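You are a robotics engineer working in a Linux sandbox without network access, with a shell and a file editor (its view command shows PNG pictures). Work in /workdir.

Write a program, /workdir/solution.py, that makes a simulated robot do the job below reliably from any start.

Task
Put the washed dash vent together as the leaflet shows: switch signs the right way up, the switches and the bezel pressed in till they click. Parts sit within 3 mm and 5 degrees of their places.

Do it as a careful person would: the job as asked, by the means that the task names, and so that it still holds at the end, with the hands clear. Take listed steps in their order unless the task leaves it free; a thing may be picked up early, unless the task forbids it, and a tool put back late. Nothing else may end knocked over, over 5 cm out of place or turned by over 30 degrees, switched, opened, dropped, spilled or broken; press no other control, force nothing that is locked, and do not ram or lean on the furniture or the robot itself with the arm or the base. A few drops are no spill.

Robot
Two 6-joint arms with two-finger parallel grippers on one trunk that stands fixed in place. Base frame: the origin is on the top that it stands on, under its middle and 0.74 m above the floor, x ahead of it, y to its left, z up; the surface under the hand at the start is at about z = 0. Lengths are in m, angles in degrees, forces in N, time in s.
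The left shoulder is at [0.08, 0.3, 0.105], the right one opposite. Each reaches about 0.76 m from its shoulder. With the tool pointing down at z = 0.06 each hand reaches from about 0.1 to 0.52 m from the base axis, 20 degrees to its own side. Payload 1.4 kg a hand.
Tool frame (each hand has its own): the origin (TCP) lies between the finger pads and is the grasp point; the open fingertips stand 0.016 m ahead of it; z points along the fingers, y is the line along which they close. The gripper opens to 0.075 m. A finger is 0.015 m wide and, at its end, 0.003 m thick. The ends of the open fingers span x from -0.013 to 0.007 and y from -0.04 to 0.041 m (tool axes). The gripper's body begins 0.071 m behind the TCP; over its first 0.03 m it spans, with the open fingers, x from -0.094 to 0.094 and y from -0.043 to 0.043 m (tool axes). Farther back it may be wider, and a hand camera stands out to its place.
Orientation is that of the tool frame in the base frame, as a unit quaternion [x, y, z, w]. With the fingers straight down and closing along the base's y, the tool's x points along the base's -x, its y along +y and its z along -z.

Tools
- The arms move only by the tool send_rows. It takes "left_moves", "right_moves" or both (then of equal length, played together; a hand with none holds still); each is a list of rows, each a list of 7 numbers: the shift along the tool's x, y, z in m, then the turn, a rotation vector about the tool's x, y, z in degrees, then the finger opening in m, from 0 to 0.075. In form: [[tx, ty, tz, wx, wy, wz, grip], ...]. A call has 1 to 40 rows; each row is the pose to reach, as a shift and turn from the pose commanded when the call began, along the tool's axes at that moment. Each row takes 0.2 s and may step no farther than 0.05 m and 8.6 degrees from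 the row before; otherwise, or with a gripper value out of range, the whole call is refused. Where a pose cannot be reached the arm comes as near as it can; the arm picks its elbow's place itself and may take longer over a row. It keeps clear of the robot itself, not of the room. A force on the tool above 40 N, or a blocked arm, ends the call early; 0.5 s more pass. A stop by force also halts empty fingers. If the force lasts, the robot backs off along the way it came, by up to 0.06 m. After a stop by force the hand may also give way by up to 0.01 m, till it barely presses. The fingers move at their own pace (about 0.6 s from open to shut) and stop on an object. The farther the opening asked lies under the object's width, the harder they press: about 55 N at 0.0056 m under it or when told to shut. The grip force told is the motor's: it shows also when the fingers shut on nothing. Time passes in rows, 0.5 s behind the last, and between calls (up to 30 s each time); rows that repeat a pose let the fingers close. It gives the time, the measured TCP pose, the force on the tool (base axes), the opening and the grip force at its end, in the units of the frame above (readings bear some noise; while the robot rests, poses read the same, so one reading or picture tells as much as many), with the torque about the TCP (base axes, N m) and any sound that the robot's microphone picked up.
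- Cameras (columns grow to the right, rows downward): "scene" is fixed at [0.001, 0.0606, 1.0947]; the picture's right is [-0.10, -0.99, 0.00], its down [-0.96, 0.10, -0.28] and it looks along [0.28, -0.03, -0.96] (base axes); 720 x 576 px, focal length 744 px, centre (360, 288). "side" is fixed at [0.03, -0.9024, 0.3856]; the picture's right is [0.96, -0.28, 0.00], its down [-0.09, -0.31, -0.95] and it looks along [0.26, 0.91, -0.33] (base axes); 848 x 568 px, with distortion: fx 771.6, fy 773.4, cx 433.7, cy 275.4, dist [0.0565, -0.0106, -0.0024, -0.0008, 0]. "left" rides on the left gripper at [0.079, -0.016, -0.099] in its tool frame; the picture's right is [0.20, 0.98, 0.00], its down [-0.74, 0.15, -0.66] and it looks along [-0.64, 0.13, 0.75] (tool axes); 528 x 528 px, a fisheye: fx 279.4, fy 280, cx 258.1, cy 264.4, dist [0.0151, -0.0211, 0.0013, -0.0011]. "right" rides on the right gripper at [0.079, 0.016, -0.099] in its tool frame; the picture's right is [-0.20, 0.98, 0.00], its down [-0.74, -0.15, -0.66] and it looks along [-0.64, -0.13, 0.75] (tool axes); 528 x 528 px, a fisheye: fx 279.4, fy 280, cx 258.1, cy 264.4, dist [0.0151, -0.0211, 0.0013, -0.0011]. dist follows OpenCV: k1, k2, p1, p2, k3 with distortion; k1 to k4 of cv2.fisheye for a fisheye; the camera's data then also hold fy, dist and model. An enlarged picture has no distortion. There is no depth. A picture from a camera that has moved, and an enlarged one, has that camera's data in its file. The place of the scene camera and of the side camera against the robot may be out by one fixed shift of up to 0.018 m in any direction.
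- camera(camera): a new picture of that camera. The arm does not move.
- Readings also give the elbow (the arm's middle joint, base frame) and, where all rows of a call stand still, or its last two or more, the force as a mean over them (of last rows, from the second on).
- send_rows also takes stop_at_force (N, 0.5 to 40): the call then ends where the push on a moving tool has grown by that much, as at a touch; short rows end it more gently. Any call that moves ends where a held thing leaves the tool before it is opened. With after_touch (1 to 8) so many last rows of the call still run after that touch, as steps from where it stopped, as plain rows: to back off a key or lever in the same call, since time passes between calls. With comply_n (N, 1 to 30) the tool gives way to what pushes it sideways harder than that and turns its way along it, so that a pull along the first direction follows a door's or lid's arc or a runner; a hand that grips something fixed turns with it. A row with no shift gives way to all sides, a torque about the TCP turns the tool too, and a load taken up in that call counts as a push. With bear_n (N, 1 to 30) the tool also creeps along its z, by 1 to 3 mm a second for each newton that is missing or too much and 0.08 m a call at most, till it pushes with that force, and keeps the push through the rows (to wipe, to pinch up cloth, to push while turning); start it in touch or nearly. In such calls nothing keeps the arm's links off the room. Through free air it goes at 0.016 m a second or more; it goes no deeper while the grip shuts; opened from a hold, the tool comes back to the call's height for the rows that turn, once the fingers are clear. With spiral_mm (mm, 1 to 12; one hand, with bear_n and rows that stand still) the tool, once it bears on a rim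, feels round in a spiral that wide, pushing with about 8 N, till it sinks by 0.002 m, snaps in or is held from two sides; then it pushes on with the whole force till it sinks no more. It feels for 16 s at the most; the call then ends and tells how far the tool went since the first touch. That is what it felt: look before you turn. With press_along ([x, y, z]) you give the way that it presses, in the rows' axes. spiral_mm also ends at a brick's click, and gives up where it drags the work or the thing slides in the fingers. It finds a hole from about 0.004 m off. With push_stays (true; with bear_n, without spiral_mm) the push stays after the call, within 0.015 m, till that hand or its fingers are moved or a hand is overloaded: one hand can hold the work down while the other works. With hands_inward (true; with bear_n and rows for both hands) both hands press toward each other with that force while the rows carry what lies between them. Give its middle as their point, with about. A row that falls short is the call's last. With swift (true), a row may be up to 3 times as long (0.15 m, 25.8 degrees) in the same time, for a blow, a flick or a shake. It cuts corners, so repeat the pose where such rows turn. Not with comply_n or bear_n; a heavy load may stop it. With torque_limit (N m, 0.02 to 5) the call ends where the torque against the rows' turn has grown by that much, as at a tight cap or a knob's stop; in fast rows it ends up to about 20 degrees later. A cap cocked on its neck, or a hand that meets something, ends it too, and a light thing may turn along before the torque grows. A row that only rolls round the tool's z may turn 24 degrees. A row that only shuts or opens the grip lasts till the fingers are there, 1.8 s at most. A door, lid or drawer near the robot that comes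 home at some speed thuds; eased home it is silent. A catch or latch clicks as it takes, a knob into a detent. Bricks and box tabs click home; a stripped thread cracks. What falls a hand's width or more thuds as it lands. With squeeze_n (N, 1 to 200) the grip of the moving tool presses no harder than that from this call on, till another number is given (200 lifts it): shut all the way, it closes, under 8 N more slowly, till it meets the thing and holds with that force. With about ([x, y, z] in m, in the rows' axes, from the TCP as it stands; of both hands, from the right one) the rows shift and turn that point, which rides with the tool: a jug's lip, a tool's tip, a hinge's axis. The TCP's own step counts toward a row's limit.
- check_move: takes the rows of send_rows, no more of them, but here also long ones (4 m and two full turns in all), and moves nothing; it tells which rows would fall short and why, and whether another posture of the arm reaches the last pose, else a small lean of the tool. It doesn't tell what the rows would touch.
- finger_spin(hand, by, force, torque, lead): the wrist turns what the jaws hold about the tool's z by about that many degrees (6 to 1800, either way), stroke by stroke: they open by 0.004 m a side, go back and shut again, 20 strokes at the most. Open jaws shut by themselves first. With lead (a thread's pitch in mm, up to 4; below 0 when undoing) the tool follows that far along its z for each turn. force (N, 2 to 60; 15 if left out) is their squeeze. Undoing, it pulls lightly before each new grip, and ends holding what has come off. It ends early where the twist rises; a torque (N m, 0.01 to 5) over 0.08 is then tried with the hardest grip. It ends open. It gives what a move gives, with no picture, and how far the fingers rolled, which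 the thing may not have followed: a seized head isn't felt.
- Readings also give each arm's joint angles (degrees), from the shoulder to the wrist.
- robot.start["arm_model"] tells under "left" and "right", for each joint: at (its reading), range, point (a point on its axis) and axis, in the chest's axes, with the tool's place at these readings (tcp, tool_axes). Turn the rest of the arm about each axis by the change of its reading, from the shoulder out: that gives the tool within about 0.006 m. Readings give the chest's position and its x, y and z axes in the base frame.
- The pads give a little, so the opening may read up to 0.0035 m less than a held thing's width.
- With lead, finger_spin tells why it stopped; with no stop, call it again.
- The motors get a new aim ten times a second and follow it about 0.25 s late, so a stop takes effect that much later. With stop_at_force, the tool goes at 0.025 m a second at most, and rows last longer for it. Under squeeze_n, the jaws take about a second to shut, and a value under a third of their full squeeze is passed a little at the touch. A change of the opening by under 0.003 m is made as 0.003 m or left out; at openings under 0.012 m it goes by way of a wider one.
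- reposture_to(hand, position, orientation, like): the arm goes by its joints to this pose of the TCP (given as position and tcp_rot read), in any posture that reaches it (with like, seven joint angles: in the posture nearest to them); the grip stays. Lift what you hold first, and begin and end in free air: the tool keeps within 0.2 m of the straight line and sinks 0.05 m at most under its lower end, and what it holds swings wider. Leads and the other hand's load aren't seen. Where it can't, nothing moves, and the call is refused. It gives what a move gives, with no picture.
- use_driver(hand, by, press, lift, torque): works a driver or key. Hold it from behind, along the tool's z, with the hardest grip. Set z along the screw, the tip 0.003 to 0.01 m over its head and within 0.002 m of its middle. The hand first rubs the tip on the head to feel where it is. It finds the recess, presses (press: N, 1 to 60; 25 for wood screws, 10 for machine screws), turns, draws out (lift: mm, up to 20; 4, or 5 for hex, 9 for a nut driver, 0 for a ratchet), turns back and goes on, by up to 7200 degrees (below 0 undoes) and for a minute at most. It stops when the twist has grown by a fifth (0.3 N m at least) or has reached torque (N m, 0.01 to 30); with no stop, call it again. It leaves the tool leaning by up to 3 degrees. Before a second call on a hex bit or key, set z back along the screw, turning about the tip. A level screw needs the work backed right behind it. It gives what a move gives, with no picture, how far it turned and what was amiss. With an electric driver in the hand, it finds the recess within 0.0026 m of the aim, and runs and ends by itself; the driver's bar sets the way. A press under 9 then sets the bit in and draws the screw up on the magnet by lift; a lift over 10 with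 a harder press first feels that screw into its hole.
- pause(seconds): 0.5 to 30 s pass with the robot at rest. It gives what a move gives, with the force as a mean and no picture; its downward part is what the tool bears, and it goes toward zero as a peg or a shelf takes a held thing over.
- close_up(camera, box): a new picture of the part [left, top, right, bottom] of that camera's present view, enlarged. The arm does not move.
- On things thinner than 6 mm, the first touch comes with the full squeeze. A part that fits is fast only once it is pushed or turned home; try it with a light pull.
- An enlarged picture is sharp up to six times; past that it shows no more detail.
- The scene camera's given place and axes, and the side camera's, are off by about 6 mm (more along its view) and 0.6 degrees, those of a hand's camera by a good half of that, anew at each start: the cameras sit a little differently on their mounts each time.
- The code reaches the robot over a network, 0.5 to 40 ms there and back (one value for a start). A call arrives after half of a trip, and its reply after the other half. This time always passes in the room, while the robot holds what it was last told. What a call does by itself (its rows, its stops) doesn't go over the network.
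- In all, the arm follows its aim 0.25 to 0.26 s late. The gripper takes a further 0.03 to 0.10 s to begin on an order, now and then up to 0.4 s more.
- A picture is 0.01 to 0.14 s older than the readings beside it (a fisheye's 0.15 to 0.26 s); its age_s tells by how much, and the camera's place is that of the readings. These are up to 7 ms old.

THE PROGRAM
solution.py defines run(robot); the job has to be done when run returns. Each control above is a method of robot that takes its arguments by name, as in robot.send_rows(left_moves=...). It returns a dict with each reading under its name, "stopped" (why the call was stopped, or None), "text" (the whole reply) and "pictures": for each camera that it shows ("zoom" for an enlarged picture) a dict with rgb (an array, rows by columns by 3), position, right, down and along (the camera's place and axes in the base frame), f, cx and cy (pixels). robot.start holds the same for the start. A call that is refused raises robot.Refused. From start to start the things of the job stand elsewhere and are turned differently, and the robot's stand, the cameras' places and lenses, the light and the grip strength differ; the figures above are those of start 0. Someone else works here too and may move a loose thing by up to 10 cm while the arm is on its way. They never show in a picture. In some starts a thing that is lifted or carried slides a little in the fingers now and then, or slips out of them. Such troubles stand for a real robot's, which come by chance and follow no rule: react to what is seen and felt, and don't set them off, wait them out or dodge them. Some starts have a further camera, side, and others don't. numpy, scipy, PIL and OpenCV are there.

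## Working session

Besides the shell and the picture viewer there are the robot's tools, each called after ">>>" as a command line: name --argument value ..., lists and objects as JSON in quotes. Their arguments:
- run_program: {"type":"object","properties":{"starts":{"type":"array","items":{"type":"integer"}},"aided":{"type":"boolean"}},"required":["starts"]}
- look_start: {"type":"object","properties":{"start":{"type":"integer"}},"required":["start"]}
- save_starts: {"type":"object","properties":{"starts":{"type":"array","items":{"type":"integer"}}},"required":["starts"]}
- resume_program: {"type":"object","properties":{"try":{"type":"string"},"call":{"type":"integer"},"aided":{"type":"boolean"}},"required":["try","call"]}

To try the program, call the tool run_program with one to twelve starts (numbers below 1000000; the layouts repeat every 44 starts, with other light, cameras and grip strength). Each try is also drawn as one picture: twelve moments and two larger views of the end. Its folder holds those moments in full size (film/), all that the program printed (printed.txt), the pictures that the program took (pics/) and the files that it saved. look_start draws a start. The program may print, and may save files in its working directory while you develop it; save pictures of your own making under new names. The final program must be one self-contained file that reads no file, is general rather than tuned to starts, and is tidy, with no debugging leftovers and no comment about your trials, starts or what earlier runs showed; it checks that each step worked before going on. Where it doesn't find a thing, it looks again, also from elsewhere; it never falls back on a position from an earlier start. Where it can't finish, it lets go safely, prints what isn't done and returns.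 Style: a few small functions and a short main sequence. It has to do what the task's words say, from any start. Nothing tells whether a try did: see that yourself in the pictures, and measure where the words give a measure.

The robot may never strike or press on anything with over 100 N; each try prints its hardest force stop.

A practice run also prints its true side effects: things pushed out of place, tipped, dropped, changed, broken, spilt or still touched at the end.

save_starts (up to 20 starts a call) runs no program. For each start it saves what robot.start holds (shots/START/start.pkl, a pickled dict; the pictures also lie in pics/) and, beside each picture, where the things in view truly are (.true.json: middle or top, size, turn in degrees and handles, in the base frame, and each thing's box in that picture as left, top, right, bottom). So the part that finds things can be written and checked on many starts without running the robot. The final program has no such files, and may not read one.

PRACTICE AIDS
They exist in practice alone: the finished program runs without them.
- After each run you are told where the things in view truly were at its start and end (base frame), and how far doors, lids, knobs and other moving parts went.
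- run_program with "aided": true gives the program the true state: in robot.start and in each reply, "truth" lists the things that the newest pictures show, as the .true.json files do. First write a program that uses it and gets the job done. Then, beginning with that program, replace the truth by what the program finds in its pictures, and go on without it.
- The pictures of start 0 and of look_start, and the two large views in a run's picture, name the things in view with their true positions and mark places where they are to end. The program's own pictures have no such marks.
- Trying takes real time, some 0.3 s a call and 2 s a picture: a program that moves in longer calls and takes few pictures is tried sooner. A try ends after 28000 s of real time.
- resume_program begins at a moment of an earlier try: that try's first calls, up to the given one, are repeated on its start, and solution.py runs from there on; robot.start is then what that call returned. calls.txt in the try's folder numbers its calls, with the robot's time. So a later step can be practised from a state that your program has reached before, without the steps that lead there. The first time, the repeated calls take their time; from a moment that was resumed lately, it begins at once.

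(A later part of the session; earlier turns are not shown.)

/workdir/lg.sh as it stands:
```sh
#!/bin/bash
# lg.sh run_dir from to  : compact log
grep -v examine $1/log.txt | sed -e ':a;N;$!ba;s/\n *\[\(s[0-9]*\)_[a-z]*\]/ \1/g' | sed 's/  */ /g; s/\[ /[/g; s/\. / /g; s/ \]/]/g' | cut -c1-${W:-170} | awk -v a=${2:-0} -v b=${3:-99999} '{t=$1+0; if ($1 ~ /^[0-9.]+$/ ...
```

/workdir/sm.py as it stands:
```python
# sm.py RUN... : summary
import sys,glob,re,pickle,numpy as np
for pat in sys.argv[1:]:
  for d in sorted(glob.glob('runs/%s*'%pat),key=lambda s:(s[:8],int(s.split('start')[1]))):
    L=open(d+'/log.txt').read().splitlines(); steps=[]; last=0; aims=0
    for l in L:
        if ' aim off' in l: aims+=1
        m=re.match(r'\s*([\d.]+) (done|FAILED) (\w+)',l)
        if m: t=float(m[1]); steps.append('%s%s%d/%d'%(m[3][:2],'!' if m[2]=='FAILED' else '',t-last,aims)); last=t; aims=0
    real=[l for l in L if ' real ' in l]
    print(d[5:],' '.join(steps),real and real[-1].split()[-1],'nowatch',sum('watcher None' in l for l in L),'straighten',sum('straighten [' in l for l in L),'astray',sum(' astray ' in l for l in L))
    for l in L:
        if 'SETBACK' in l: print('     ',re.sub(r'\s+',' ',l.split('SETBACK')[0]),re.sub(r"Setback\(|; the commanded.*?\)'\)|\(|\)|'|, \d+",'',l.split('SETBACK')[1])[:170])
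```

>>> run_program --starts '[0,18,19,20,22,23,24,25,26,27,28,29]' --aided true

```text
start 0: the program ran to its end; ended at 1198 s after 3761 calls; force stops 0; side effects: none; picture: runs/038_start0/film.png
truly, at the start (base frame, m): short vane middle [0.24, -0.245, 0.016], turned -90.0 degrees; short vane middle [0.272, -0.245, 0.016], turned -90.0 degrees; short vane middle [0.304, -0.245, 0.016], turned -90.0 degrees; short vane middle [0.336, -0.245, 0.016], turned -90.0 degrees; long vane middle [0.25, 0.305, 0.017], turned -90.0 degrees; long vane middle [0.282, 0.305, 0.017], turned -90.0 degrees; long vane middle [0.346, 0.305, 0.017], turned -90.0 degrees; long vane middle [0.41, 0.305, 0.017], turned -90.0 degrees; slider vane middle [0.045, 0.116, 0.004], turned 163.0 degrees; slider vane middle [0.512, 0.361, 0.004], turned -80.0 degrees; vent thumbwheel middle [0.184, -0.027, 0.015], turned -65.0 degrees; vent thumbwheel middle [0.125, -0.254, 0.015], turned -21.0 degrees; hazard switch middle [0.491, -0.252, 0.014], turned 159.0 degrees; demister switch middle [0.302, -0.417, 0.014], turned 41.0 degrees; lock switch middle [0.431, -0.153, 0.014], turned -171.0 degrees; vent bezel middle [0.412, 0.044, 0.009], turned -89.0 degrees
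truly, at the end (base frame, m): short vane middle [0.269, 0.116, 0.031], turned 180.0 degrees; short vane middle [0.27, 0.078, 0.031], turned 180.0 degrees; short vane middle [0.27, -0.056, 0.031], turned 180.0 degrees; short vane middle [0.27, -0.018, 0.031], turned 0.0 degrees; long vane middle [0.293, -0.037, 0.06], turned -90.0 degrees; long vane middle [0.247, -0.037, 0.06], turned -90.0 degrees; long vane middle [0.247, 0.096, 0.06], turned 90.0 degrees; long vane middle [0.293, 0.097, 0.06], turned 90.0 degrees; slider vane middle [0.27, -0.038, 0.063], turned 90.0 degrees; slider vane middle [0.27, 0.097, 0.063], turned 90.0 degrees; vent thumbwheel middle [0.27, 0.161, 0.062], turned 91.0 degrees; vent thumbwheel middle [0.117, -0.294, 0.01], turned 172.0 degrees; hazard switch middle [0.491, -0.252, 0.014], turned 159.0 degrees; demister switch middle [0.302, -0.417, 0.014], turned 41.0 degrees; lock switch middle [0.431, -0.153, 0.014], turned -171.0 degrees; vent bezel middle [0.412, 0.044, 0.009], turned -89.0 degrees
setback: the left arm was stopped (stopped in row 5 (left hand): the held thing left the tool; the commanded pose is now the measured one)
setback: the right hand doesn't get to the slider vane
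setback: the right hand has no room at the thumbwheel
setback: the right hand has no room at the thumbwheel
setback: the right arm fell short (None)
setback: the left hand doesn't get to the thumbwheel
setback: no grip gets the thumbwheel to its place
setback: no grip gets the thumbwheel to its place
setback: no grip gets the thumbwheel to its place
setback: no grip gets the thumbwheel to its place
setback: the left hand has no room at the thumbwheel
setback: no grip gets the thumbwheel to its place
setback: no grip gets the thumbwheel to its place
setback: no grip gets the thumbwheel to its place
not done: bezel, hazard switch, demister switch, lock switch, thumbwheel

start 18: the program ran to its end; ended at 1238 s after 4112 calls; force stops 0; side effects: none; picture: runs/038_start18/film.png
truly, at the start (base frame, m): short vane middle [0.24, -0.245, 0.016], turned -90.0 degrees; short vane middle [0.272, -0.245, 0.016], turned -90.0 degrees; short vane middle [0.304, -0.245, 0.016], turned -90.0 degrees; short vane middle [0.336, -0.245, 0.016], turned -90.0 degrees; long vane middle [0.25, 0.305, 0.017], turned -90.0 degrees; long vane middle [0.282, 0.305, 0.017], turned -90.0 degrees; long vane middle [0.346, 0.305, 0.017], turned -90.0 degrees; long vane middle [0.41, 0.305, 0.017], turned -90.0 degrees; slider vane middle [0.274, 0.22, 0.004], turned 3.0 degrees; slider vane middle [0.451, 0.28, 0.004], turned 89.0 degrees; vent thumbwheel middle [0.12, -0.091, 0.015], turned -71.0 degrees; vent thumbwheel middle [0.526, -0.22, 0.015], turned -73.0 degrees; hazard switch middle [0.435, -0.245, 0.016], turned -90.0 degrees; demister switch middle [0.578, -0.292, 0.014], turned -13.0 degrees; lock switch middle [0.577, -0.225, 0.014], turned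 111.0 degrees; vent bezel middle [0.43, 0.015, 0.009], turned -82.0 degrees
truly, at the end (base frame, m): short vane middle [0.27, -0.056, 0.031], turned 180.0 degrees; short vane middle [0.27, -0.018, 0.031], turned 180.0 degrees; short vane middle [0.27, 0.116, 0.031], turned -180.0 degrees; short vane middle [0.269, 0.078, 0.031], turned -180.0 degrees; long vane middle [0.247, 0.096, 0.06], turned -90.0 degrees; long vane middle [0.247, -0.038, 0.06], turned -90.0 degrees; long vane middle [0.293, -0.038, 0.06], turned -90.0 degrees; long vane middle [0.293, 0.097, 0.06], turned 90.0 degrees; slider vane middle [0.27, -0.036, 0.063], turned 90.0 degrees; slider vane middle [0.27, 0.097, 0.063], turned 90.0 degrees; vent thumbwheel middle [0.27, 0.161, 0.062], turned -91.0 degrees; vent thumbwheel middle [0.27, -0.101, 0.062], turned -91.0 degrees; hazard switch middle [0.297, 0.03, 0.066], turned -90.0 degrees; demister switch middle [0.27, 0.03, 0.066], turned -90.0 degrees; lock switch middle [0.243, 0.03, 0.066], turned -90.0 degrees; vent bezel middle [0.27, 0.03, 0.066], turned -90.0 degrees
setback: the slider vane doesn't lie as it did
the vent is put together

start 19: the program ran to its end; ended at 552 s after 1799 calls; force stops 0; side effects: none; picture: runs/038_start19/film.png
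truly, at the start (base frame, m): short vane middle [0.24, -0.245, 0.016], turned -90.0 degrees; short vane middle [0.272, -0.245, 0.016], turned -90.0 degrees; short vane middle [0.304, -0.245, 0.016], turned -90.0 degrees; short vane middle [0.336, -0.245, 0.016], turned -90.0 degrees; long vane middle [0.25, 0.305, 0.017], turned -90.0 degrees; long vane middle [0.282, 0.305, 0.017], turned -90.0 degrees; long vane middle [0.346, 0.305, 0.017], turned -90.0 degrees; long vane middle [0.41, 0.305, 0.017], turned -90.0 degrees; slider vane middle [0.396, 0.217, 0.004], turned 0.0 degrees; slider vane middle [0.068, 0.134, 0.004], turned 74.0 degrees; vent thumbwheel middle [0.385, -0.22, 0.019], turned -90.0 degrees; vent thumbwheel middle [0.286, -0.373, 0.015], turned -5.0 degrees; hazard switch middle [0.565, -0.216, 0.014], turned -154.0 degrees; demister switch middle [0.54, -0.275, 0.014], turned 176.0 degrees; lock switch middle [0.513, -0.193, 0.014], turned -145.0 degrees; vent bezel middle [0.428, 0.024, 0.009], turned -95.0 degrees
truly, at the end (base frame, m): short vane middle [0.27, 0.116, 0.031], turned 180.0 degrees; short vane middle [0.27, -0.018, 0.031], turned 180.0 degrees; short vane middle [0.27, 0.078, 0.031], turned 180.0 degrees; short vane middle [0.27, -0.056, 0.031], turned 0.0 degrees; long vane middle [0.25, 0.305, 0.017], turned -90.0 degrees; long vane middle [0.282, 0.305, 0.017], turned -90.0 degrees; long vane middle [0.346, 0.305, 0.017], turned -90.0 degrees; long vane middle [0.41, 0.305, 0.017], turned -90.0 degrees; slider vane middle [0.27, 0.098, 0.063], turned 90.0 degrees; slider vane middle [0.246, 0.052, 0.072], turned 82.0 degrees; vent thumbwheel middle [0.385, -0.22, 0.019], turned -90.0 degrees; vent thumbwheel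 middle [0.286, -0.373, 0.015], turned -5.0 degrees; hazard switch middle [0.565, -0.216, 0.014], turned -154.0 degrees; demister switch middle [0.54, -0.275, 0.014], turned 176.0 degrees; lock switch middle [0.513, -0.193, 0.014], turned -145.0 degrees; vent bezel middle [0.428, 0.024, 0.009], turned -95.0 degrees
setback: the right hand has no room at the slider vane
setback: the slider vane is not where it was
setback: the left arm fell short (stopped in row 8 (left hand): the held thing left the tool; the commanded pose is now the measured one)
setback: no hand gets there
setback: no hand gets there
setback: no hand gets there
setback: no hand gets there
setback: no hand gets there
setback: no hand gets there
setback: no hand gets there
setback: no hand gets there
setback: no hand gets there
not done: bezel, slider vane, hazard switch, demister switch, lock switch, long vane, thumbwheel

start 20: the program ran to its end; ended at 1102 s after 3880 calls; force stops 0; side effects: none; picture: runs/038_start20/film.png
truly, at the start (base frame, m): short vane middle [0.24, -0.345, 0.016], turned -90.0 degrees; short vane middle [0.272, -0.345, 0.016], turned -90.0 degrees; short vane middle [0.304, -0.345, 0.016], turned -90.0 degrees; short vane middle [0.336, -0.345, 0.016], turned -90.0 degrees; long vane middle [0.25, 0.205, 0.017], turned -90.0 degrees; long vane middle [0.282, 0.205, 0.017], turned -90.0 degrees; long vane middle [0.346, 0.205, 0.017], turned -90.0 degrees; long vane middle [0.41, 0.205, 0.017], turned -90.0 degrees; slider vane middle [0.136, 0.131, 0.016], turned 30.0 degrees; slider vane middle [0.486, 0.143, 0.004], turned -155.0 degrees; vent thumbwheel middle [0.388, -0.245, 0.015], turned -18.0 degrees; vent thumbwheel middle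 [0.202, -0.36, 0.015], turned 99.0 degrees; hazard switch middle [0.496, -0.339, 0.014], turned -109.0 degrees; demister switch middle [0.468, -0.521, 0.014], turned -166.0 degrees; lock switch middle [0.505, -0.254, 0.014], turned 127.0 degrees; vent bezel middle [0.434, -0.066, 0.009], turned -89.0 degrees
truly, at the end (base frame, m): short vane middle [0.269, -0.156, 0.031], turned 0.0 degrees; short vane middle [0.271, -0.118, 0.031], turned 0.0 degrees; short vane middle [0.269, 0.016, 0.031], turned 0.0 degrees; short vane middle [0.27, -0.022, 0.031], turned -180.0 degrees; long vane middle [0.293, -0.137, 0.06], turned -90.0 degrees; long vane middle [0.247, -0.137, 0.06], turned -90.0 degrees; long vane middle [0.293, -0.004, 0.06], turned -90.0 degrees; long vane middle [0.247, -0.004, 0.06], turned -90.0 degrees; slider vane middle [0.27, -0.004, 0.063], turned 90.0 degrees; slider vane middle [0.27, -0.137, 0.063], turned 90.0 degrees; vent thumbwheel middle [0.27, -0.201, 0.062], turned -91.0 degrees; vent thumbwheel middle [0.27, 0.061, 0.062], turned 90.0 degrees; hazard switch middle [0.297, -0.07, 0.066], turned -90.0 degrees; demister switch middle [0.27, -0.07, 0.066], turned -90.0 degrees; lock switch middle [0.243, -0.07, 0.066], turned -90.0 degrees; vent bezel middle [0.27, -0.07, 0.066], turned -90.0 degrees
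the vent is put together

start 22: the program ran to its end; ended at 1148 s after 4085 calls; force stops 0; side effects: none; picture: runs/038_start22/film.png
truly, at the start (base frame, m): short vane middle [0.24, -0.245, 0.016], turned -90.0 degrees; short vane middle [0.272, -0.245, 0.016], turned -90.0 degrees; short vane middle [0.304, -0.245, 0.016], turned -90.0 degrees; short vane middle [0.336, -0.245, 0.016], turned -90.0 degrees; long vane middle [0.25, 0.305, 0.017], turned -90.0 degrees; long vane middle [0.282, 0.305, 0.017], turned -90.0 degrees; long vane middle [0.346, 0.305, 0.017], turned -90.0 degrees; long vane middle [0.41, 0.305, 0.017], turned -90.0 degrees; slider vane middle [0.491, 0.312, 0.004], turned 89.0 degrees; slider vane middle [0.068, 0.132, 0.004], turned -45.0 degrees; vent thumbwheel middle [0.161, -0.211, 0.015], turned -155.0 degrees; vent thumbwheel middle [0.507, -0.17, 0.015], turned -88.0 degrees; hazard switch middle [0.487, -0.264, 0.014], turned 50.0 degrees; demister switch middle [0.388, -0.423, 0.014], turned -129.0 degrees; lock switch middle [0.456, -0.15, 0.014], turned 34.0 degrees; vent bezel middle [0.443, 0.044, 0.009], turned -84.0 degrees
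truly, at the end (base frame, m): short vane middle [0.27, -0.018, 0.031], turned -180.0 degrees; short vane middle [0.27, 0.116, 0.031], turned 180.0 degrees; short vane middle [0.271, -0.056, 0.031], turned -180.0 degrees; short vane middle [0.27, 0.078, 0.031], turned 180.0 degrees; long vane middle [0.247, 0.096, 0.06], turned 90.0 degrees; long vane middle [0.293, 0.098, 0.06], turned 90.0 degrees; long vane middle [0.247, -0.038, 0.06], turned -90.0 degrees; long vane middle [0.293, -0.037, 0.06], turned -90.0 degrees; slider vane middle [0.27, -0.038, 0.063], turned 90.0 degrees; slider vane middle [0.27, 0.098, 0.063], turned 90.0 degrees; vent thumbwheel middle [0.27, 0.161, 0.062], turned -90.0 degrees; vent thumbwheel middle [0.27, -0.101, 0.062], turned -91.0 degrees; hazard switch middle [0.297, 0.03, 0.066], turned -90.0 degrees; demister switch middle [0.27, 0.03, 0.066], turned -90.0 degrees; lock switch middle [0.243, 0.03, 0.066], turned -90.0 degrees; vent bezel middle [0.27, 0.03, 0.066], turned -90.0 degrees
the vent is put together

start 23: the program ran to its end; ended at 1240 s after 3555 calls; force stops 0; side effects: none; picture: runs/038_start23/film.png
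truly, at the start (base frame, m): short vane middle [0.24, -0.345, 0.016], turned -90.0 degrees; short vane middle [0.272, -0.345, 0.016], turned -90.0 degrees; short vane middle [0.304, -0.345, 0.016], turned -90.0 degrees; short vane middle [0.336, -0.345, 0.016], turned -90.0 degrees; long vane middle [0.25, 0.205, 0.017], turned -90.0 degrees; long vane middle [0.282, 0.205, 0.017], turned -90.0 degrees; long vane middle [0.346, 0.205, 0.017], turned -90.0 degrees; long vane middle [0.41, 0.205, 0.017], turned -90.0 degrees; slider vane middle [0.509, 0.13, 0.004], turned -95.0 degrees; slider vane middle [0.253, 0.289, 0.004], turned 165.0 degrees; vent thumbwheel middle [0.126, -0.248, 0.015], turned 85.0 degrees; vent thumbwheel middle [0.135, -0.196, 0.015], turned 109.0 degrees; hazard switch middle [0.55, -0.362, 0.014], turned 121.0 degrees; demister switch middle [0.64, -0.381, 0.014], turned 103.0 degrees; lock switch middle [0.477, -0.288, 0.014], turned -21.0 degrees; vent bezel middle [0.427, -0.097, 0.009], turned -93.0 degrees
truly, at the end (base frame, m): short vane middle [0.27, -0.022, 0.031], turned 0.0 degrees; short vane middle [0.269, -0.156, 0.031], turned -180.0 degrees; short vane middle [0.269, -0.118, 0.031], turned 0.0 degrees; short vane middle [0.27, 0.016, 0.031], turned 0.0 degrees; long vane middle [0.247, -0.002, 0.06], turned -90.0 degrees; long vane middle [0.293, -0.137, 0.06], turned -90.0 degrees; long vane middle [0.247, -0.137, 0.06], turned -90.0 degrees; long vane middle [0.293, -0.003, 0.06], turned -90.0 degrees; slider vane middle [0.27, -0.003, 0.063], turned 90.0 degrees; slider vane middle [0.27, -0.136, 0.063], turned 90.0 degrees; vent thumbwheel middle [0.27, 0.061, 0.062], turned 89.0 degrees; vent thumbwheel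 middle [0.27, -0.2, 0.062], turned 90.0 degrees; hazard switch middle [0.297, -0.07, 0.066], turned -90.0 degrees; demister switch middle [0.27, -0.07, 0.066], turned -90.0 degrees; lock switch middle [0.243, -0.07, 0.066], turned -90.0 degrees; vent bezel middle [0.27, -0.07, 0.066], turned -90.0 degrees
the vent is put together

start 24: the program ran to its end; ended at 1173 s after 3758 calls; force stops 0; side effects: none; picture: runs/038_start24/film.png
truly, at the start (base frame, m): short vane middle [0.24, -0.245, 0.016], turned -90.0 degrees; short vane middle [0.272, -0.245, 0.016], turned -90.0 degrees; short vane middle [0.304, -0.245, 0.016], turned -90.0 degrees; short vane middle [0.336, -0.245, 0.016], turned -90.0 degrees; long vane middle [0.25, 0.305, 0.017], turned -90.0 degrees; long vane middle [0.282, 0.305, 0.017], turned -90.0 degrees; long vane middle [0.346, 0.305, 0.017], turned -90.0 degrees; long vane middle [0.41, 0.305, 0.017], turned -90.0 degrees; slider vane middle [0.106, 0.066, 0.004], turned 97.0 degrees; slider vane middle [0.482, 0.231, 0.004], turned 35.0 degrees; vent thumbwheel middle [0.331, -0.378, 0.015], turned -101.0 degrees; vent thumbwheel middle [0.16, -0.046, 0.015], turned -77.0 degrees; hazard switch middle [0.486, -0.191, 0.014], turned -137.0 degrees; demister switch middle [0.594, -0.346, 0.014], turned -93.0 degrees; lock switch middle [0.435, -0.193, 0.016], turned -90.0 degrees; vent bezel middle [0.432, 0.009, 0.009], turned -98.0 degrees
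truly, at the end (base frame, m): short vane middle [0.27, 0.116, 0.031], turned -180.0 degrees; short vane middle [0.27, -0.018, 0.031], turned -180.0 degrees; short vane middle [0.27, 0.078, 0.031], turned 180.0 degrees; short vane middle [0.27, -0.056, 0.031], turned 180.0 degrees; long vane middle [0.247, 0.097, 0.06], turned -90.0 degrees; long vane middle [0.293, 0.098, 0.06], turned -90.0 degrees; long vane middle [0.247, -0.037, 0.06], turned 90.0 degrees; long vane middle [0.293, -0.037, 0.06], turned -90.0 degrees; slider vane middle [0.27, 0.097, 0.063], turned 90.0 degrees; slider vane middle [0.27, -0.037, 0.063], turned 90.0 degrees; vent thumbwheel middle [0.27, -0.102, 0.062], turned -91.0 degrees; vent thumbwheel middle [0.27, 0.161, 0.062], turned -90.0 degrees; hazard switch middle [0.297, 0.03, 0.066], turned -90.0 degrees; demister switch middle [0.27, 0.03, 0.066], turned -90.0 degrees; lock switch middle [0.243, 0.03, 0.066], turned -90.0 degrees; vent bezel middle [0.27, 0.03, 0.066], turned -90.0 degrees
the vent is put together

start 25: the program ran to its end; ended at 1130 s after 3190 calls; force stops 0; side effects: none; picture: runs/038_start25/film.png
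truly, at the start (base frame, m): short vane middle [0.24, -0.445, 0.016], turned -90.0 degrees; short vane middle [0.272, -0.445, 0.016], turned -90.0 degrees; short vane middle [0.304, -0.445, 0.016], turned -90.0 degrees; short vane middle [0.336, -0.445, 0.016], turned -90.0 degrees; long vane middle [0.25, 0.105, 0.017], turned -90.0 degrees; long vane middle [0.282, 0.105, 0.017], turned -90.0 degrees; long vane middle [0.346, 0.105, 0.017], turned -90.0 degrees; long vane middle [0.41, 0.105, 0.017], turned -90.0 degrees; slider vane middle [0.131, 0.02, 0.016], turned 117.0 degrees; slider vane middle [0.353, 0.245, 0.004], turned -123.0 degrees; vent thumbwheel middle [0.12, -0.454, 0.015], turned 83.0 degrees; vent thumbwheel middle [0.543, -0.42, 0.015], turned 22.0 degrees; hazard switch middle [0.492, -0.312, 0.014], turned -168.0 degrees; demister switch middle [0.445, -0.584, 0.014], turned 57.0 degrees; lock switch middle [0.545, -0.341, 0.014], turned -163.0 degrees; vent bezel middle [0.415, -0.128, 0.009], turned -92.0 degrees
truly, at the end (base frame, m): short vane middle [0.27, -0.084, 0.031], turned 0.0 degrees; short vane middle [0.27, -0.122, 0.031], turned 0.0 degrees; short vane middle [0.269, -0.218, 0.031], turned 0.0 degrees; short vane middle [0.269, -0.256, 0.031], turned 0.0 degrees; long vane middle [0.293, -0.238, 0.06], turned -90.0 degrees; long vane middle [0.293, -0.103, 0.06], turned -90.0 degrees; long vane middle [0.247, -0.238, 0.06], turned -90.0 degrees; long vane middle [0.247, -0.103, 0.06], turned -90.0 degrees; slider vane middle [0.27, -0.103, 0.063], turned 90.0 degrees; slider vane middle [0.27, -0.238, 0.063], turned 90.0 degrees; vent thumbwheel middle [0.27, -0.3, 0.062], turned 90.0 degrees; vent thumbwheel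 middle [0.27, -0.039, 0.062], turned 90.0 degrees; hazard switch middle [0.297, -0.17, 0.066], turned -90.0 degrees; demister switch middle [0.27, -0.17, 0.066], turned -90.0 degrees; lock switch middle [0.243, -0.17, 0.066], turned -90.0 degrees; vent bezel middle [0.27, -0.17, 0.066], turned -90.0 degrees
setback: the right hand doesn't get to the long vane
the vent is put together

start 26: the program ran to its end; ended at 1529 s after 4918 calls; force stops 0; side effects: none; picture: runs/038_start26/film.png
truly, at the start (base frame, m): short vane middle [0.24, -0.245, 0.016], turned -90.0 degrees; short vane middle [0.272, -0.245, 0.016], turned -90.0 degrees; short vane middle [0.304, -0.245, 0.016], turned -90.0 degrees; short vane middle [0.336, -0.245, 0.016], turned -90.0 degrees; long vane middle [0.25, 0.305, 0.017], turned -90.0 degrees; long vane middle [0.282, 0.305, 0.017], turned -90.0 degrees; long vane middle [0.346, 0.305, 0.017], turned -90.0 degrees; long vane middle [0.41, 0.305, 0.017], turned -90.0 degrees; slider vane middle [0.046, 0.148, 0.004], turned 50.0 degrees; slider vane middle [0.489, 0.302, 0.004], turned -86.0 degrees; vent thumbwheel middle [0.449, -0.344, 0.015], turned -115.0 degrees; vent thumbwheel middle [0.088, -0.118, 0.015], turned -177.0 degrees; hazard switch middle [0.597, -0.154, 0.014], turned -2.0 degrees; demister switch middle [0.394, -0.372, 0.014], turned 92.0 degrees; lock switch middle [0.435, -0.193, 0.016], turned -90.0 degrees; vent bezel middle [0.434, 0.044, 0.009], turned -81.0 degrees
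truly, at the end (base frame, m): short vane middle [0.269, 0.116, 0.031], turned 180.0 degrees; short vane middle [0.27, -0.018, 0.031], turned -180.0 degrees; short vane middle [0.27, -0.056, 0.031], turned -180.0 degrees; short vane middle [0.27, 0.078, 0.031], turned -180.0 degrees; long vane middle [0.293, 0.096, 0.06], turned 90.0 degrees; long vane middle [0.293, -0.037, 0.06], turned -90.0 degrees; long vane middle [0.247, -0.037, 0.06], turned -90.0 degrees; long vane middle [0.247, 0.096, 0.06], turned 90.0 degrees; slider vane middle [0.27, -0.037, 0.063], turned 90.0 degrees; slider vane middle [0.27, 0.098, 0.063], turned 90.0 degrees; vent thumbwheel middle [0.27, -0.101, 0.062], turned -89.0 degrees; vent thumbwheel middle [0.27, 0.161, 0.062], turned 90.0 degrees; hazard switch middle [0.297, 0.03, 0.066], turned -90.0 degrees; demister switch middle [0.27, 0.03, 0.066], turned -90.0 degrees; lock switch middle [0.243, 0.03, 0.066], turned -90.0 degrees; vent bezel middle [0.27, 0.03, 0.066], turned -90.0 degrees
setback: the right hand has no room at the slider vane
setback: the left hand has no room at the slider vane
setback: the right hand has no room at the slider vane
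setback: the left hand has no room at the slider vane
setback: the left hand has no room at the slider vane
setback: the right hand has no room at the slider vane
setback: the left hand has no room at the slider vane
the vent is put together

start 27: the program ran to its end; ended at 1433 s after 4178 calls; force stops 0; side effects: none; picture: runs/038_start27/film.png
truly, at the start (base frame, m): short vane middle [0.24, -0.245, 0.016], turned -90.0 degrees; short vane middle [0.272, -0.245, 0.016], turned -90.0 degrees; short vane middle [0.304, -0.245, 0.016], turned -90.0 degrees; short vane middle [0.336, -0.245, 0.016], turned -90.0 degrees; long vane middle [0.25, 0.305, 0.017], turned -90.0 degrees; long vane middle [0.282, 0.305, 0.017], turned -90.0 degrees; long vane middle [0.346, 0.305, 0.017], turned -90.0 degrees; long vane middle [0.41, 0.305, 0.017], turned -90.0 degrees; slider vane middle [0.257, 0.429, 0.004], turned 16.0 degrees; slider vane middle [0.129, 0.155, 0.004], turned 117.0 degrees; vent thumbwheel middle [0.442, -0.342, 0.015], turned -13.0 degrees; vent thumbwheel middle [0.142, -0.039, 0.015], turned -166.0 degrees; hazard switch middle [0.435, -0.245, 0.016], turned -90.0 degrees; demister switch middle [0.53, -0.315, 0.014], turned -35.0 degrees; lock switch middle [0.484, -0.143, 0.014], turned 25.0 degrees; vent bezel middle [0.416, 0.05, 0.009], turned -102.0 degrees
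truly, at the end (base frame, m): short vane middle [0.269, 0.078, 0.031], turned 180.0 degrees; short vane middle [0.27, -0.018, 0.031], turned -180.0 degrees; short vane middle [0.27, -0.056, 0.031], turned 180.0 degrees; short vane middle [0.269, 0.116, 0.031], turned -180.0 degrees; long vane middle [0.247, 0.096, 0.06], turned -90.0 degrees; long vane middle [0.247, -0.037, 0.06], turned -90.0 degrees; long vane middle [0.293, -0.038, 0.06], turned 90.0 degrees; long vane middle [0.293, 0.096, 0.06], turned 90.0 degrees; slider vane middle [0.27, 0.097, 0.063], turned 90.0 degrees; slider vane middle [0.27, -0.037, 0.063], turned 90.0 degrees; vent thumbwheel middle [0.27, -0.1, 0.062], turned 90.0 degrees; vent thumbwheel middle [0.27, 0.161, 0.062], turned -90.0 degrees; hazard switch middle [0.297, 0.03, 0.066], turned -90.0 degrees; demister switch middle [0.27, 0.03, 0.066], turned -90.0 degrees; lock switch middle [0.243, 0.03, 0.066], turned -90.0 degrees; vent bezel middle [0.27, 0.03, 0.066], turned -90.0 degrees
setback: the right arm was stopped (stopped in row 3 (right hand): the held thing left the tool; the commanded pose is now the measured one)
setback: the right hand doesn't get to the demister switch
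setback: the demister switch doesn't lie as it did
the vent is put together

start 28: the program ran to its end; ended at 1171 s after 2496 calls; force stops 0; side effects: none; picture: runs/038_start28/film.png
truly, at the start (base frame, m): short vane middle [0.24, -0.245, 0.016], turned -90.0 degrees; short vane middle [0.272, -0.245, 0.016], turned -90.0 degrees; short vane middle [0.304, -0.245, 0.016], turned -90.0 degrees; short vane middle [0.336, -0.245, 0.016], turned -90.0 degrees; long vane middle [0.25, 0.305, 0.017], turned -90.0 degrees; long vane middle [0.282, 0.305, 0.017], turned -90.0 degrees; long vane middle [0.346, 0.305, 0.017], turned -90.0 degrees; long vane middle [0.41, 0.305, 0.017], turned -90.0 degrees; slider vane middle [0.123, 0.062, 0.004], turned 91.0 degrees; slider vane middle [0.112, 0.171, 0.004], turned 33.0 degrees; vent thumbwheel middle [0.136, -0.021, 0.015], turned 75.0 degrees; vent thumbwheel middle [0.205, -0.316, 0.015], turned -43.0 degrees; hazard switch middle [0.608, -0.255, 0.014], turned -147.0 degrees; demister switch middle [0.583, -0.324, 0.014], turned -126.0 degrees; lock switch middle [0.543, -0.268, 0.014], turned 36.0 degrees; vent bezel middle [0.408, 0.052, 0.009], turned -93.0 degrees
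truly, at the end (base frame, m): short vane middle [0.269, -0.018, 0.031], turned 180.0 degrees; short vane middle [0.27, 0.116, 0.031], turned 180.0 degrees; short vane middle [0.273, 0.092, 0.016], turned 138.0 degrees; short vane middle [0.27, 0.078, 0.031], turned -180.0 degrees; long vane middle [0.25, 0.305, 0.017], turned -90.0 degrees; long vane middle [0.282, 0.305, 0.017], turned -90.0 degrees; long vane middle [0.346, 0.305, 0.017], turned -90.0 degrees; long vane middle [0.41, 0.305, 0.017], turned -90.0 degrees; slider vane middle [0.123, 0.062, 0.004], turned 91.0 degrees; slider vane middle [0.112, 0.171, 0.004], turned 33.0 degrees; vent thumbwheel middle [0.136, -0.021, 0.015], turned 75.0 degrees; vent thumbwheel middle [0.205, -0.316, 0.015], turned -43.0 degrees; hazard switch middle [0.608, -0.255, 0.014], turned -147.0 degrees; demister switch middle [0.583, -0.324, 0.014], turned -126.0 degrees; lock switch middle [0.543, -0.268, 0.014], turned 36.0 degrees; vent bezel middle [0.408, 0.052, 0.009], turned -93.0 degrees
setback: the right arm was stopped (stopped in row 7 (right hand): the held thing left the tool; the commanded pose is now the measured one)
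setback: the short vane is not to be seen on the housing
setback: the short vane doesn't go in
setback: the short vane doesn't go in
setback: the short vane doesn't go in
setback: the short vane is not where it was
setback: the short vane is not where it was
setback: the short vane is not where it was
setback: the short vane is not where it was
setback: the short vane is not where it was
setback: the right hand missed the short vane
setback: the short vane is not where it was
setback: no grip gets the short vane to its place
setback: no grip gets the short vane to its place
setback: no grip gets the short vane to its place
setback: no grip gets the short vane to its place
setback: the short vane is not where it was
not done: bezel, slider vane, hazard switch, demister switch, short vane, lock switch, long vane, thumbwheel

start 29: the program ran to its end; ended at 1200 s after 3987 calls; force stops 0; side effects: none; picture: runs/038_start29/film.png
truly, at the start (base frame, m): short vane middle [0.24, -0.245, 0.016], turned -90.0 degrees; short vane middle [0.272, -0.245, 0.016], turned -90.0 degrees; short vane middle [0.304, -0.245, 0.016], turned -90.0 degrees; short vane middle [0.336, -0.245, 0.016], turned -90.0 degrees; long vane middle [0.25, 0.305, 0.017], turned -90.0 degrees; long vane middle [0.282, 0.305, 0.017], turned -90.0 degrees; long vane middle [0.346, 0.305, 0.017], turned -90.0 degrees; long vane middle [0.41, 0.305, 0.017], turned -90.0 degrees; slider vane middle [0.144, -0.01, 0.004], turned -29.0 degrees; slider vane middle [0.037, 0.111, 0.004], turned 30.0 degrees; vent thumbwheel middle [0.427, -0.34, 0.015], turned 139.0 degrees; vent thumbwheel middle [0.207, -0.157, 0.015], turned 102.0 degrees; hazard switch middle [0.435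, -0.245, 0.016], turned -90.0 degrees; demister switch middle [0.501, -0.252, 0.014], turned 121.0 degrees; lock switch middle [0.497, -0.147, 0.014], turned -148.0 degrees; vent bezel middle [0.434, 0.061, 0.009], turned -98.0 degrees
truly, at the end (base frame, m): short vane middle [0.27, -0.018, 0.031], turned 180.0 degrees; short vane middle [0.269, -0.056, 0.031], turned -180.0 degrees; short vane middle [0.271, 0.116, 0.031], turned 180.0 degrees; short vane middle [0.27, 0.078, 0.031], turned -180.0 degrees; long vane middle [0.247, 0.097, 0.06], turned -90.0 degrees; long vane middle [0.293, -0.037, 0.06], turned 90.0 degrees; long vane middle [0.247, -0.037, 0.06], turned -90.0 degrees; long vane middle [0.293, 0.097, 0.06], turned 90.0 degrees; slider vane middle [0.27, 0.098, 0.063], turned 90.0 degrees; slider vane middle [0.27, -0.037, 0.063], turned 90.0 degrees; vent thumbwheel middle [0.27, -0.101, 0.062], turned 90.0 degrees; vent thumbwheel middle [0.27, 0.161, 0.062], turned -90.0 degrees; hazard switch middle [0.297, 0.03, 0.066], turned -90.0 degrees; demister switch middle [0.27, 0.03, 0.066], turned -90.0 degrees; lock switch middle [0.243, 0.03, 0.066], turned -90.0 degrees; vent bezel middle [0.27, 0.03, 0.066], turned -90.0 degrees
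setback: the lock switch is not where it was
the vent is put together
```

```bash
cd /workdir && python3 sm.py 038 | cut -c1-200 | grep -v "no grip gets\|no hand gets"; grep -h -B3 "held thing left" runs/03[248]*/log.txt | grep -v SETBACK | cut -c1-200 | head -50
```

```text
038_start0 sh121/3 sh81/3 sh66/3 sh58/3 sl110/3 sl207/3 lo71/3 lo59/3 lo80/5 lo77/3 th47/4 th!202/0 1861 nowatch 0 straighten 0 astray 0
       465.0   the left arm was stopped stopped in row 5 left hand: the held thing left the tool [advance, pick, rise, glide]
       526.5   "the right hand doesnt get to the slider vane" [persist, install, advance, pick]
      1007.5   the right hand has no room at the thumbwheel [install, advance, pick, stance]
      1017.7   the right hand has no room at the thumbwheel [install, advance, pick, stance]
      1029.4   the right arm fell short None [visit, park, go, travel]
      1061.8   "the left hand doesnt get to the thumbwheel" [persist, install, advance, pick]
      1171.2   the left hand has no room at the thumbwheel [install, advance, pick, stance]
038_start18 sh108/3 sh63/3 sh60/3 sh48/3 sl148/3 sl97/3 lo66/3 lo49/3 lo60/6 lo62/3 th53/4 th44/4 ha67/4 de110/4 lo101/4 sl13/0 sl2/0 be65/4 sl3/0 sl2/0 1939 nowatch 0 straighten 2 astray 0
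       299.3   "the slider vane doesnt lie as it did" [install, advance, pick, sight]
038_start19 sh104/3 sh64/3 sh65/3 sh52/3 sl128/3 sl!128/0 855 nowatch 0 straighten 1 astray 0
       443.0   the right hand has no room at the slider vane [install, advance, pick, stance]
       470.4   the slider vane is not where it was [install, advance, pick, sight]
       523.9   the left arm fell short stopped in row 8 left hand: the held thing left the tool [hand_over, visit, go, travel]
038_start20 sh101/3 sh62/5 sh54/3 sh56/3 sl73/3 sl112/3 lo64/3 lo61/3 lo68/3 lo68/3 th42/4 th37/4 ha60/4 de64/4 lo100/4 sl3/0 sl2/0 be56/4 sl3/0 sl2/0 1810 nowatch 1 straighten 0 astray 0
038_start22 sh105/3 sh64/3 sh62/3 sh50/3 sl124/3 sl87/3 lo68/3 lo56/3 lo53/4 lo65/3 th54/4 th46/4 ha92/4 de62/4 lo64/4 sl14/0 sl2/0 be59/4 sl2/0 sl2/0 1884 nowatch 0 straighten 1 astray 1
038_start23 sh104/3 sh54/3 sh71/7 sh54/3 sl115/3 sl142/3 lo64/3 lo54/3 lo55/3 lo64/3 th54/4 th56/4 ha101/4 de103/4 lo59/4 sl3/0 sl2/0 be65/4 sl3/0 sl2/0 1888 nowatch 1 straighten 1 astray 0
038_start24 sh105/3 sh83/5 sh60/3 sh51/3 sl132/3 sl90/3 lo76/6 lo51/3 lo48/3 lo69/3 th46/4 th45/4 ha79/4 de82/4 lo59/4 sl13/0 sl2/0 be60/4 sl3/0 sl2/0 1834 nowatch 0 straighten 1 astray 0
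038_start25 sh105/3 sh53/3 sh58/3 sh60/3 sl73/3 sl112/3 lo53/3 lo66/3 lo78/3 lo60/3 th43/4 th40/4 ha60/4 de103/4 lo87/4 sl3/0 sl2/0 be55/4 sl3/0 sl2/0 1786 nowatch 0 straighten 0 astray 0
       596.8   "the right hand doesnt get to the long vane" [persist, install, advance, pick]
038_start26 sh104/3 sh65/3 sh55/3 sh52/3 sl186/8 sl294/3 lo73/3 lo53/3 lo56/3 lo61/3 th59/4 th44/4 ha154/8 de110/4 lo57/4 sl13/0 sl2/0 be69/4 sl3/0 sl2/0 2289 nowatch 0 straighten 1 astray 3
       493.6   the right hand has no room at the slider vane [install, advance, pick, stance]
       517.3   the left hand has no room at the slider vane [install, advance, pick, stance]
       543.4   the right hand has no room at the slider vane [install, advance, pick, stance]
       567.9   the left hand has no room at the slider vane [install, advance, pick, stance]
       619.0   the left hand has no room at the slider vane [install, advance, pick, stance]
       643.7   the right hand has no room at the slider vane [install, advance, pick, stance]
       667.2   the left hand has no room at the slider vane [install, advance, pick, stance]
038_start27 sh163/3 sh84/3 sh76/3 sh59/3 sl125/3 sl94/3 lo77/6 lo72/4 lo66/3 lo74/3 th49/4 th52/4 ha67/4 de165/4 lo112/4 sl13/0 sl2/0 be62/4 sl2/0 sl2/0 2070 nowatch 0 straighten 1 astray 0
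       71.6   the right arm was stopped stopped in row 3 right hand: the held thing left the tool [advance, pick, rise, glide]
      1092.6   "the right hand doesnt get to the demister switch" [persist, install, advance, pick]
      1099.8   "the demister switch doesnt lie as it did" [install, advance, pick, sight]
038_start28 sh507/45 sh78/3 sh75/3 sh!507/0 1933 nowatch 0 straighten 0 astray 4
       89.8   the right arm was stopped stopped in row 7 right hand: the held thing left the tool [fit_in, drop_in, lower, glide]
       149.1   the short vane is not to be seen on the housing [persist, install, inspect]
       276.3   "the short vane doesnt go in" [install, advance, fit_in, drop_in]
       351.1   "the short vane doesnt go in" [install, advance, fit_in, drop_in]
       421.7   "the short vane doesnt go in" [install, advance, fit_in, drop_in]
       667.2   the short vane is not where it was [persist, install, advance, sight]
       699.3   the short vane is not where it was [persist, install, advance, sight]
       730.9   the short vane is not where it was [persist, install, advance, sight]
       754.6   the short vane is not where it was [persist, install, advance, sight]
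       780.7   the short vane is not where it was [persist, install, advance, sight]
       859.6   the right hand missed the short vane [install, advance, pick, close_on]
       867.6   the short vane is not where it was [persist, install, advance, sight]
      1166.3   the short vane is not where it was [install, advance, pick, sight]
038_start29 sh104/3 sh60/3 sh53/3 sh62/6 sl115/3 sl109/3 lo62/3 lo53/3 lo58/3 lo61/3 th72/4 th44/4 ha58/4 de97/4 lo94/4 sl14/0 sl2/0 be60/4 sl3/0 sl2/0 1891 nowatch 0 straighten 2 astray 0
      1025.2   the lock switch is not where it was [install, advance, pick, sight]
 328.2     reach [-3.   1.7 -0.  -0.  -0.1 -0.3]
 329.2     reach [-2.5  2.   0.1 -0.1 -0.1 -0.3]
 331.0   closed 23.5 of 25.0
 332.5    CALL 206 {} stopped in row 4 (left hand): the held thing left the tool; the commanded pose is now the measured one | left joints allow a turn about the tool's z of: [220.0, -20.0] / stopped 
--
         [s050_sight]
 370.5     reach [ 0.8 -0.1 -1.3 -0.1  0.5 -0. ]
 372.6   closed 23.6 of 25.0
 373.8    CALL 233 {} stopped in row 4 (left hand): the held thing left the tool; the commanded pose is now the measured one | left joints allow a turn about the tool's z of: [30.0, -210.0] / stopped 
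--
 461.9     reach [ 2.1  3.  -0.4 -0.7  0.4  0.1] lag [ 0.3 -0.  -0.1 -3.8 -0.1  1.1] short [-0.2  0.1 -0.1 -1.7 -0.1  0.3]
 463.8   closed 24.6 of 25.0
 463.8   askew [ 2.2  1.7 -0.5  7.6  0.5  1.7]
 465.0    CALL 1659 {} stopped in row 5 (left hand): the held thing left the tool; the commanded pose is now the measured one | left joints allow a turn about the tool's z of: [180.0, -60.0] / stopped
--
         [s064_hold]
 518.9 plan slider vane cost 5.9 first 0.0
 518.9 hand over slider vane from left
 523.9    CALL 1775 {} stopped in row 8 (left hand): the held thing left the tool; the commanded pose is now the measured one | left joints allow a turn about the tool's z of: [40.0, -210.0] / stopped
--
  67.0     reach [ 2.   1.7 -1.3 -0.2  0.3  0.7] lag [ 1.5  0.3  0.1 -3.  -2.3  0.1] short [ 0.5  0.1  0.  -0.9 -0.5 -0.6]
  68.0     reach [ 2.   1.7 -1.3 -0.2  0.4  0.6] lag [ 1.5  0.3  0.  -3.1 -2.2 -1.1] short [ 0.4  0.1  0.  -0.9 -0.7 -0.1]
  68.9   closed 3.1 of 4.0
  71.6    CALL 298 {} stopped in row 3 (right hand): the held thing left the tool; the commanded pose is now the measured one | right joints allow a turn about the tool's z of: [220.0, -20.0] / stoppe
--
  87.3   across 0.42 0.38 230 [-5.9 -0.1 -6.5  0.2 -2.1 -0.1] TRUE [24. 62. 79.] err [-20.5  23.9  15.1] tilt 5/2 yaw 179
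         [s007_across]
  87.3   aim off [ 0.1  0.2 19.3 -0.8 -0.  -0.8]
  89.8    CALL 354 {} stopped in row 7 (right hand): the held thing left the tool; the commanded pose is now the measured one | right joints allow a turn about the tool's z of: [50.0, -190.0] / stoppe
```

```bash
cd /workdir && W=190 ./lg.sh runs/038_start28 55 160; echo; W=190 ./lg.sh runs/038_start27 55 75
```

```text
 63.4 locate wider 0.38 0.43
 63.4 locate right 0.38 0.31 500 [0 0 0 0 -0 0.]
 63.4 sight any 0.69 0.19 first 0.59 0.31
 63.4 sight short vane 0.59 0.31 157 [-0.4 -0.1 3.6 2.5 0.7 0.9] TRUE [34 -275 16.] err [0.1 0 3.1] tilt 0/2 yaw -90 s001
 67.0 reach [1.3 0.4 0.6 -0.3 0.5 0.2] lag [-1 0.5 1 -1.1 -2 -1.1] short [0 -0.5 -0 -0.1 -1 -0.1]
 67.0 sight short vane 0.57 0.21 202 [-1.9 0.6 4.7 -1.6 -0.3 0.7] TRUE [34 -275 16.] err [-2.2 0.6 7.8] tilt 0/0 yaw -90 s002
 68.7 reach [0.1 0.8 1.5 -0.1 0.1 0] lag [0.4 0.9 0.4 -0.3 -0.5 -1.2] short [-0.6 -0.1 -0.6 0.7 -0.2 -0.2]
 69.7 closed 1.8 of 4.0
 71.9 hold wider 0.90 0.67 38 first 0.51 0.14
 71.9 hold 0.51 0.14 114 [0 0 0.4 0.8 -0.6 0.2] op 1.8 TRUE [31 -275 54.] err [-0.8 1.2 8.2] tilt 12/1 yaw -90 s003
 71.9 seat short vane right [0 86 78.] tool z [3.4 -0 -9.4]
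 76.1 locate wider 0.40 0.57
 76.1 locate right 0.40 0.38 500 [-0 -0 0 0 0 0.]
 82.4 locate left 0.84 0.83 500 [1 -2.7 -0.7 0.8 0.7 -0.8]
 82.4 watcher (array([-61 , 303.4, 249.9]), array([-43.4, 4 , 122.4, 81.5, 41.8, 9.5]))
 82.4 register 0.52 500 [-0 -0 0 0 0 0.]
 82.4 hold 0.50 0.48 112 [-0.2 -0.2 -0.5 0.3 0.6 -0.3] op 2.2 TRUE [24 62 93.] err [-24.8 24.2 9.6] tilt 6/0 yaw 180 s004
 82.4 register 0.88 500 [0.8 -0.3 -0.1 -0.1 0 0.1]
 82.4 across 0.41 0.36 229 [-6.9 -0.1 -6.1 -0 2.8 0] TRUE [24 62 93.] err [-20.5 24.1 17.6] tilt 6/3 yaw 180 s005
 82.4 aim off [-0.6 0.2 36.1 0.1 0.8 0.7]
 84.1 reach [0.6 0.1 -0.2 -0.1 0.3 -0.4] lag [0.8 -1 1.1 -1.2 1.6 1.6] short [-0.2 -0 0.1 -0.2 0.6 0.6]
 87.3 register 0.32 500 [0 -0 0 -0 -0 0.]
 87.3 hold 0.54 0.37 111 [-0.4 0.2 0.5 1 -0.2 0.5] op 2.2 TRUE [24 62 79.] err [-23.9 24 6.8] tilt 5/0 yaw 179 s006
 87.3 register 0.89 500 [0.2 -0.1 0.1 -0.1 0 -0]
 87.3 across 0.42 0.38 230 [-5.9 -0.1 -6.5 0.2 -2.1 -0.1] TRUE [24 62 79.] err [-20.5 23.9 15.1] tilt 5/2 yaw 179 s007
 87.3 aim off [0.1 0.2 19.3 -0.8 -0 -0.8]
 89.8 CALL 354 {} stopped in row 7 (right hand): the held thing left the tool; the commanded pose is now the measured one | right joints allow a turn about the tool's z of: [50.0, -190.0] / 
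 89.8 SETBACK Setback('the right arm was stopped (stopped in row 7 (right hand): the held thing left the tool; the commanded pose is now the measured one)') [('fit_in', 1729), ('drop_in', 16
 108.3 locate left 0.90 0.90 500 [-0.1 -0.2 -0.4 -0 -0.1 0.1]
 108.3 register 0.94 500 [0.1 -0.3 0.1 -0.1 -0 0]
 108.3 inspect short vane seat 0.27 0.25 207 [0.3 0.2 -0 1.1 -0.2 0] TRUE [3 62 16.] err [-3 24 15.3] tilt 90/0 yaw 138 s008
 108.3 astray 0.47 0.39 264 [6.3 -16.5 37.9 91.2 2.6 0.7] TRUE [3 62 16.] err [2.9 19 64.9] tilt 90/91 yaw 138 s009
 125.5 locate wider 0.50 0.58
 125.5 locate right 0.50 0.49 500 [0 0 -0 -0 -0 -0.]
 125.5 register 0.40 500 [0 0 -0 -0 -0 -0.]
 125.5 inspect short vane seat 0.34 0.31 206 [0.1 -1.4 0.2 0.1 -0.6 0.8] TRUE [3 62 16.] err [-3 24 15.3] tilt 90/0 yaw 138 s010
 125.5 astray 0.55 0.53 249 [-3.3 8.1 40.5 18.9 -2.6 -0.7] TRUE [3 62 16.] err [-5.8 35.8 56.5] tilt 90/19 yaw 138 s011
 129.5 locate wider 0.63 0.57
 129.5 locate right 0.63 0.46 500 [5.4 8.4 -11.2 1.2 -1.1 0.2]
 129.5 register 0.51 500 [0 0 0 0 -0 0.]
 129.5 inspect short vane seat 0.38 0.31 222 [-0.7 -0.1 0.1 -0.7 0.3 0.1] TRUE [3 62 16.] err [-3 24 15.3] tilt 90/0 yaw 138 s012
 129.5 astray 0.58 0.54 261 [-0.3 6.7 37.2 15.7 -0.2 -0.2] TRUE [3 62 16.] err [-3.2 33.9 52.9] tilt 90/15 yaw 138 s013
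 149.1 locate left 0.92 0.90 500 [0.5 -0.1 0.1 0.2 0 0.1]
 149.1 register 0.95 500 [0.1 -0.2 0.1 -0 0 0]
 149.1 inspect short vane seat 0.47 0.44 226 [0.7 0.2 -0.3 4.8 -0.4 0.2] TRUE [3 62 16.] err [-3 24 15.3] tilt 90/0 yaw 138 s014
 149.1 astray 0.50 0.46 271 [6.1 -9 49.9 -1.5 -0.9 -41] TRUE [3 62 16.] err [3.1 14.7 65.2] tilt 90/1 yaw 138 s015
 149.1 SETBACK Setback('the short vane is not to be seen on the housing') [('persist', 1867), ('install', 1836), ('inspect', 1548)]

 61.5 locate right 0.85 0.81 500 [0.2 2.8 -2 0 -0.2 0.1]
 61.5 sight short vane 0.72 0.66 177 [-0.7 0.1 -0.6 2.3 0.3 -0.1] TRUE [34 -275 16.] err [-0.2 0.2 -1.1] tilt 0/2 yaw -90 s001
 63.4 reach [3 0.6 1.9 -0.4 0.3 0.3] lag [1.1 0.2 0.7 -0.6 -1.6 0.7] short [0.1 -0.8 -0.3 0.4 -0.7 0.1]
 64.3 reach [1.5 0.6 0.7 -0.3 0.3 0.2] lag [0.1 -1.2 -0.9 0.6 -1.9 0.1] short [0 -0.3 0 -0.2 -0.5 -0.1]
 64.3 sight short vane 0.70 0.67 161 [-0.5 0.8 0.4 -0.8 1.4 0.4] TRUE [34 -275 16.] err [-0.9 1.2 -0.7] tilt 0/2 yaw -90 s002
 66.0 reach [2.4 1.3 -2 -0.1 0.4 0.5] lag [0.3 1.1 1 -2.1 -1.8 -0.6] short [1.3 0.1 0 -1.1 -0.8 0.4]
 67.0 reach [2 1.7 -1.3 -0.2 0.3 0.7] lag [1.5 0.3 0.1 -3 -2.3 0.1] short [0.5 0.1 0 -0.9 -0.5 -0.6]
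 68.0 reach [2 1.7 -1.3 -0.2 0.4 0.6] lag [1.5 0.3 0 -3.1 -2.2 -1.1] short [0.4 0.1 0 -0.9 -0.7 -0.1]
 68.9 closed 3.1 of 4.0
 71.6 CALL 298 {} stopped in row 3 (right hand): the held thing left the tool; the commanded pose is now the measured one | right joints allow a turn about the tool's z of: [220.0, -20.0] / 
 71.6 SETBACK Setback('the right arm was stopped (stopped in row 3 (right hand): the held thing left the tool; the commanded pose is now the measured one)') [('advance', 1807), ('pick', 1619
```

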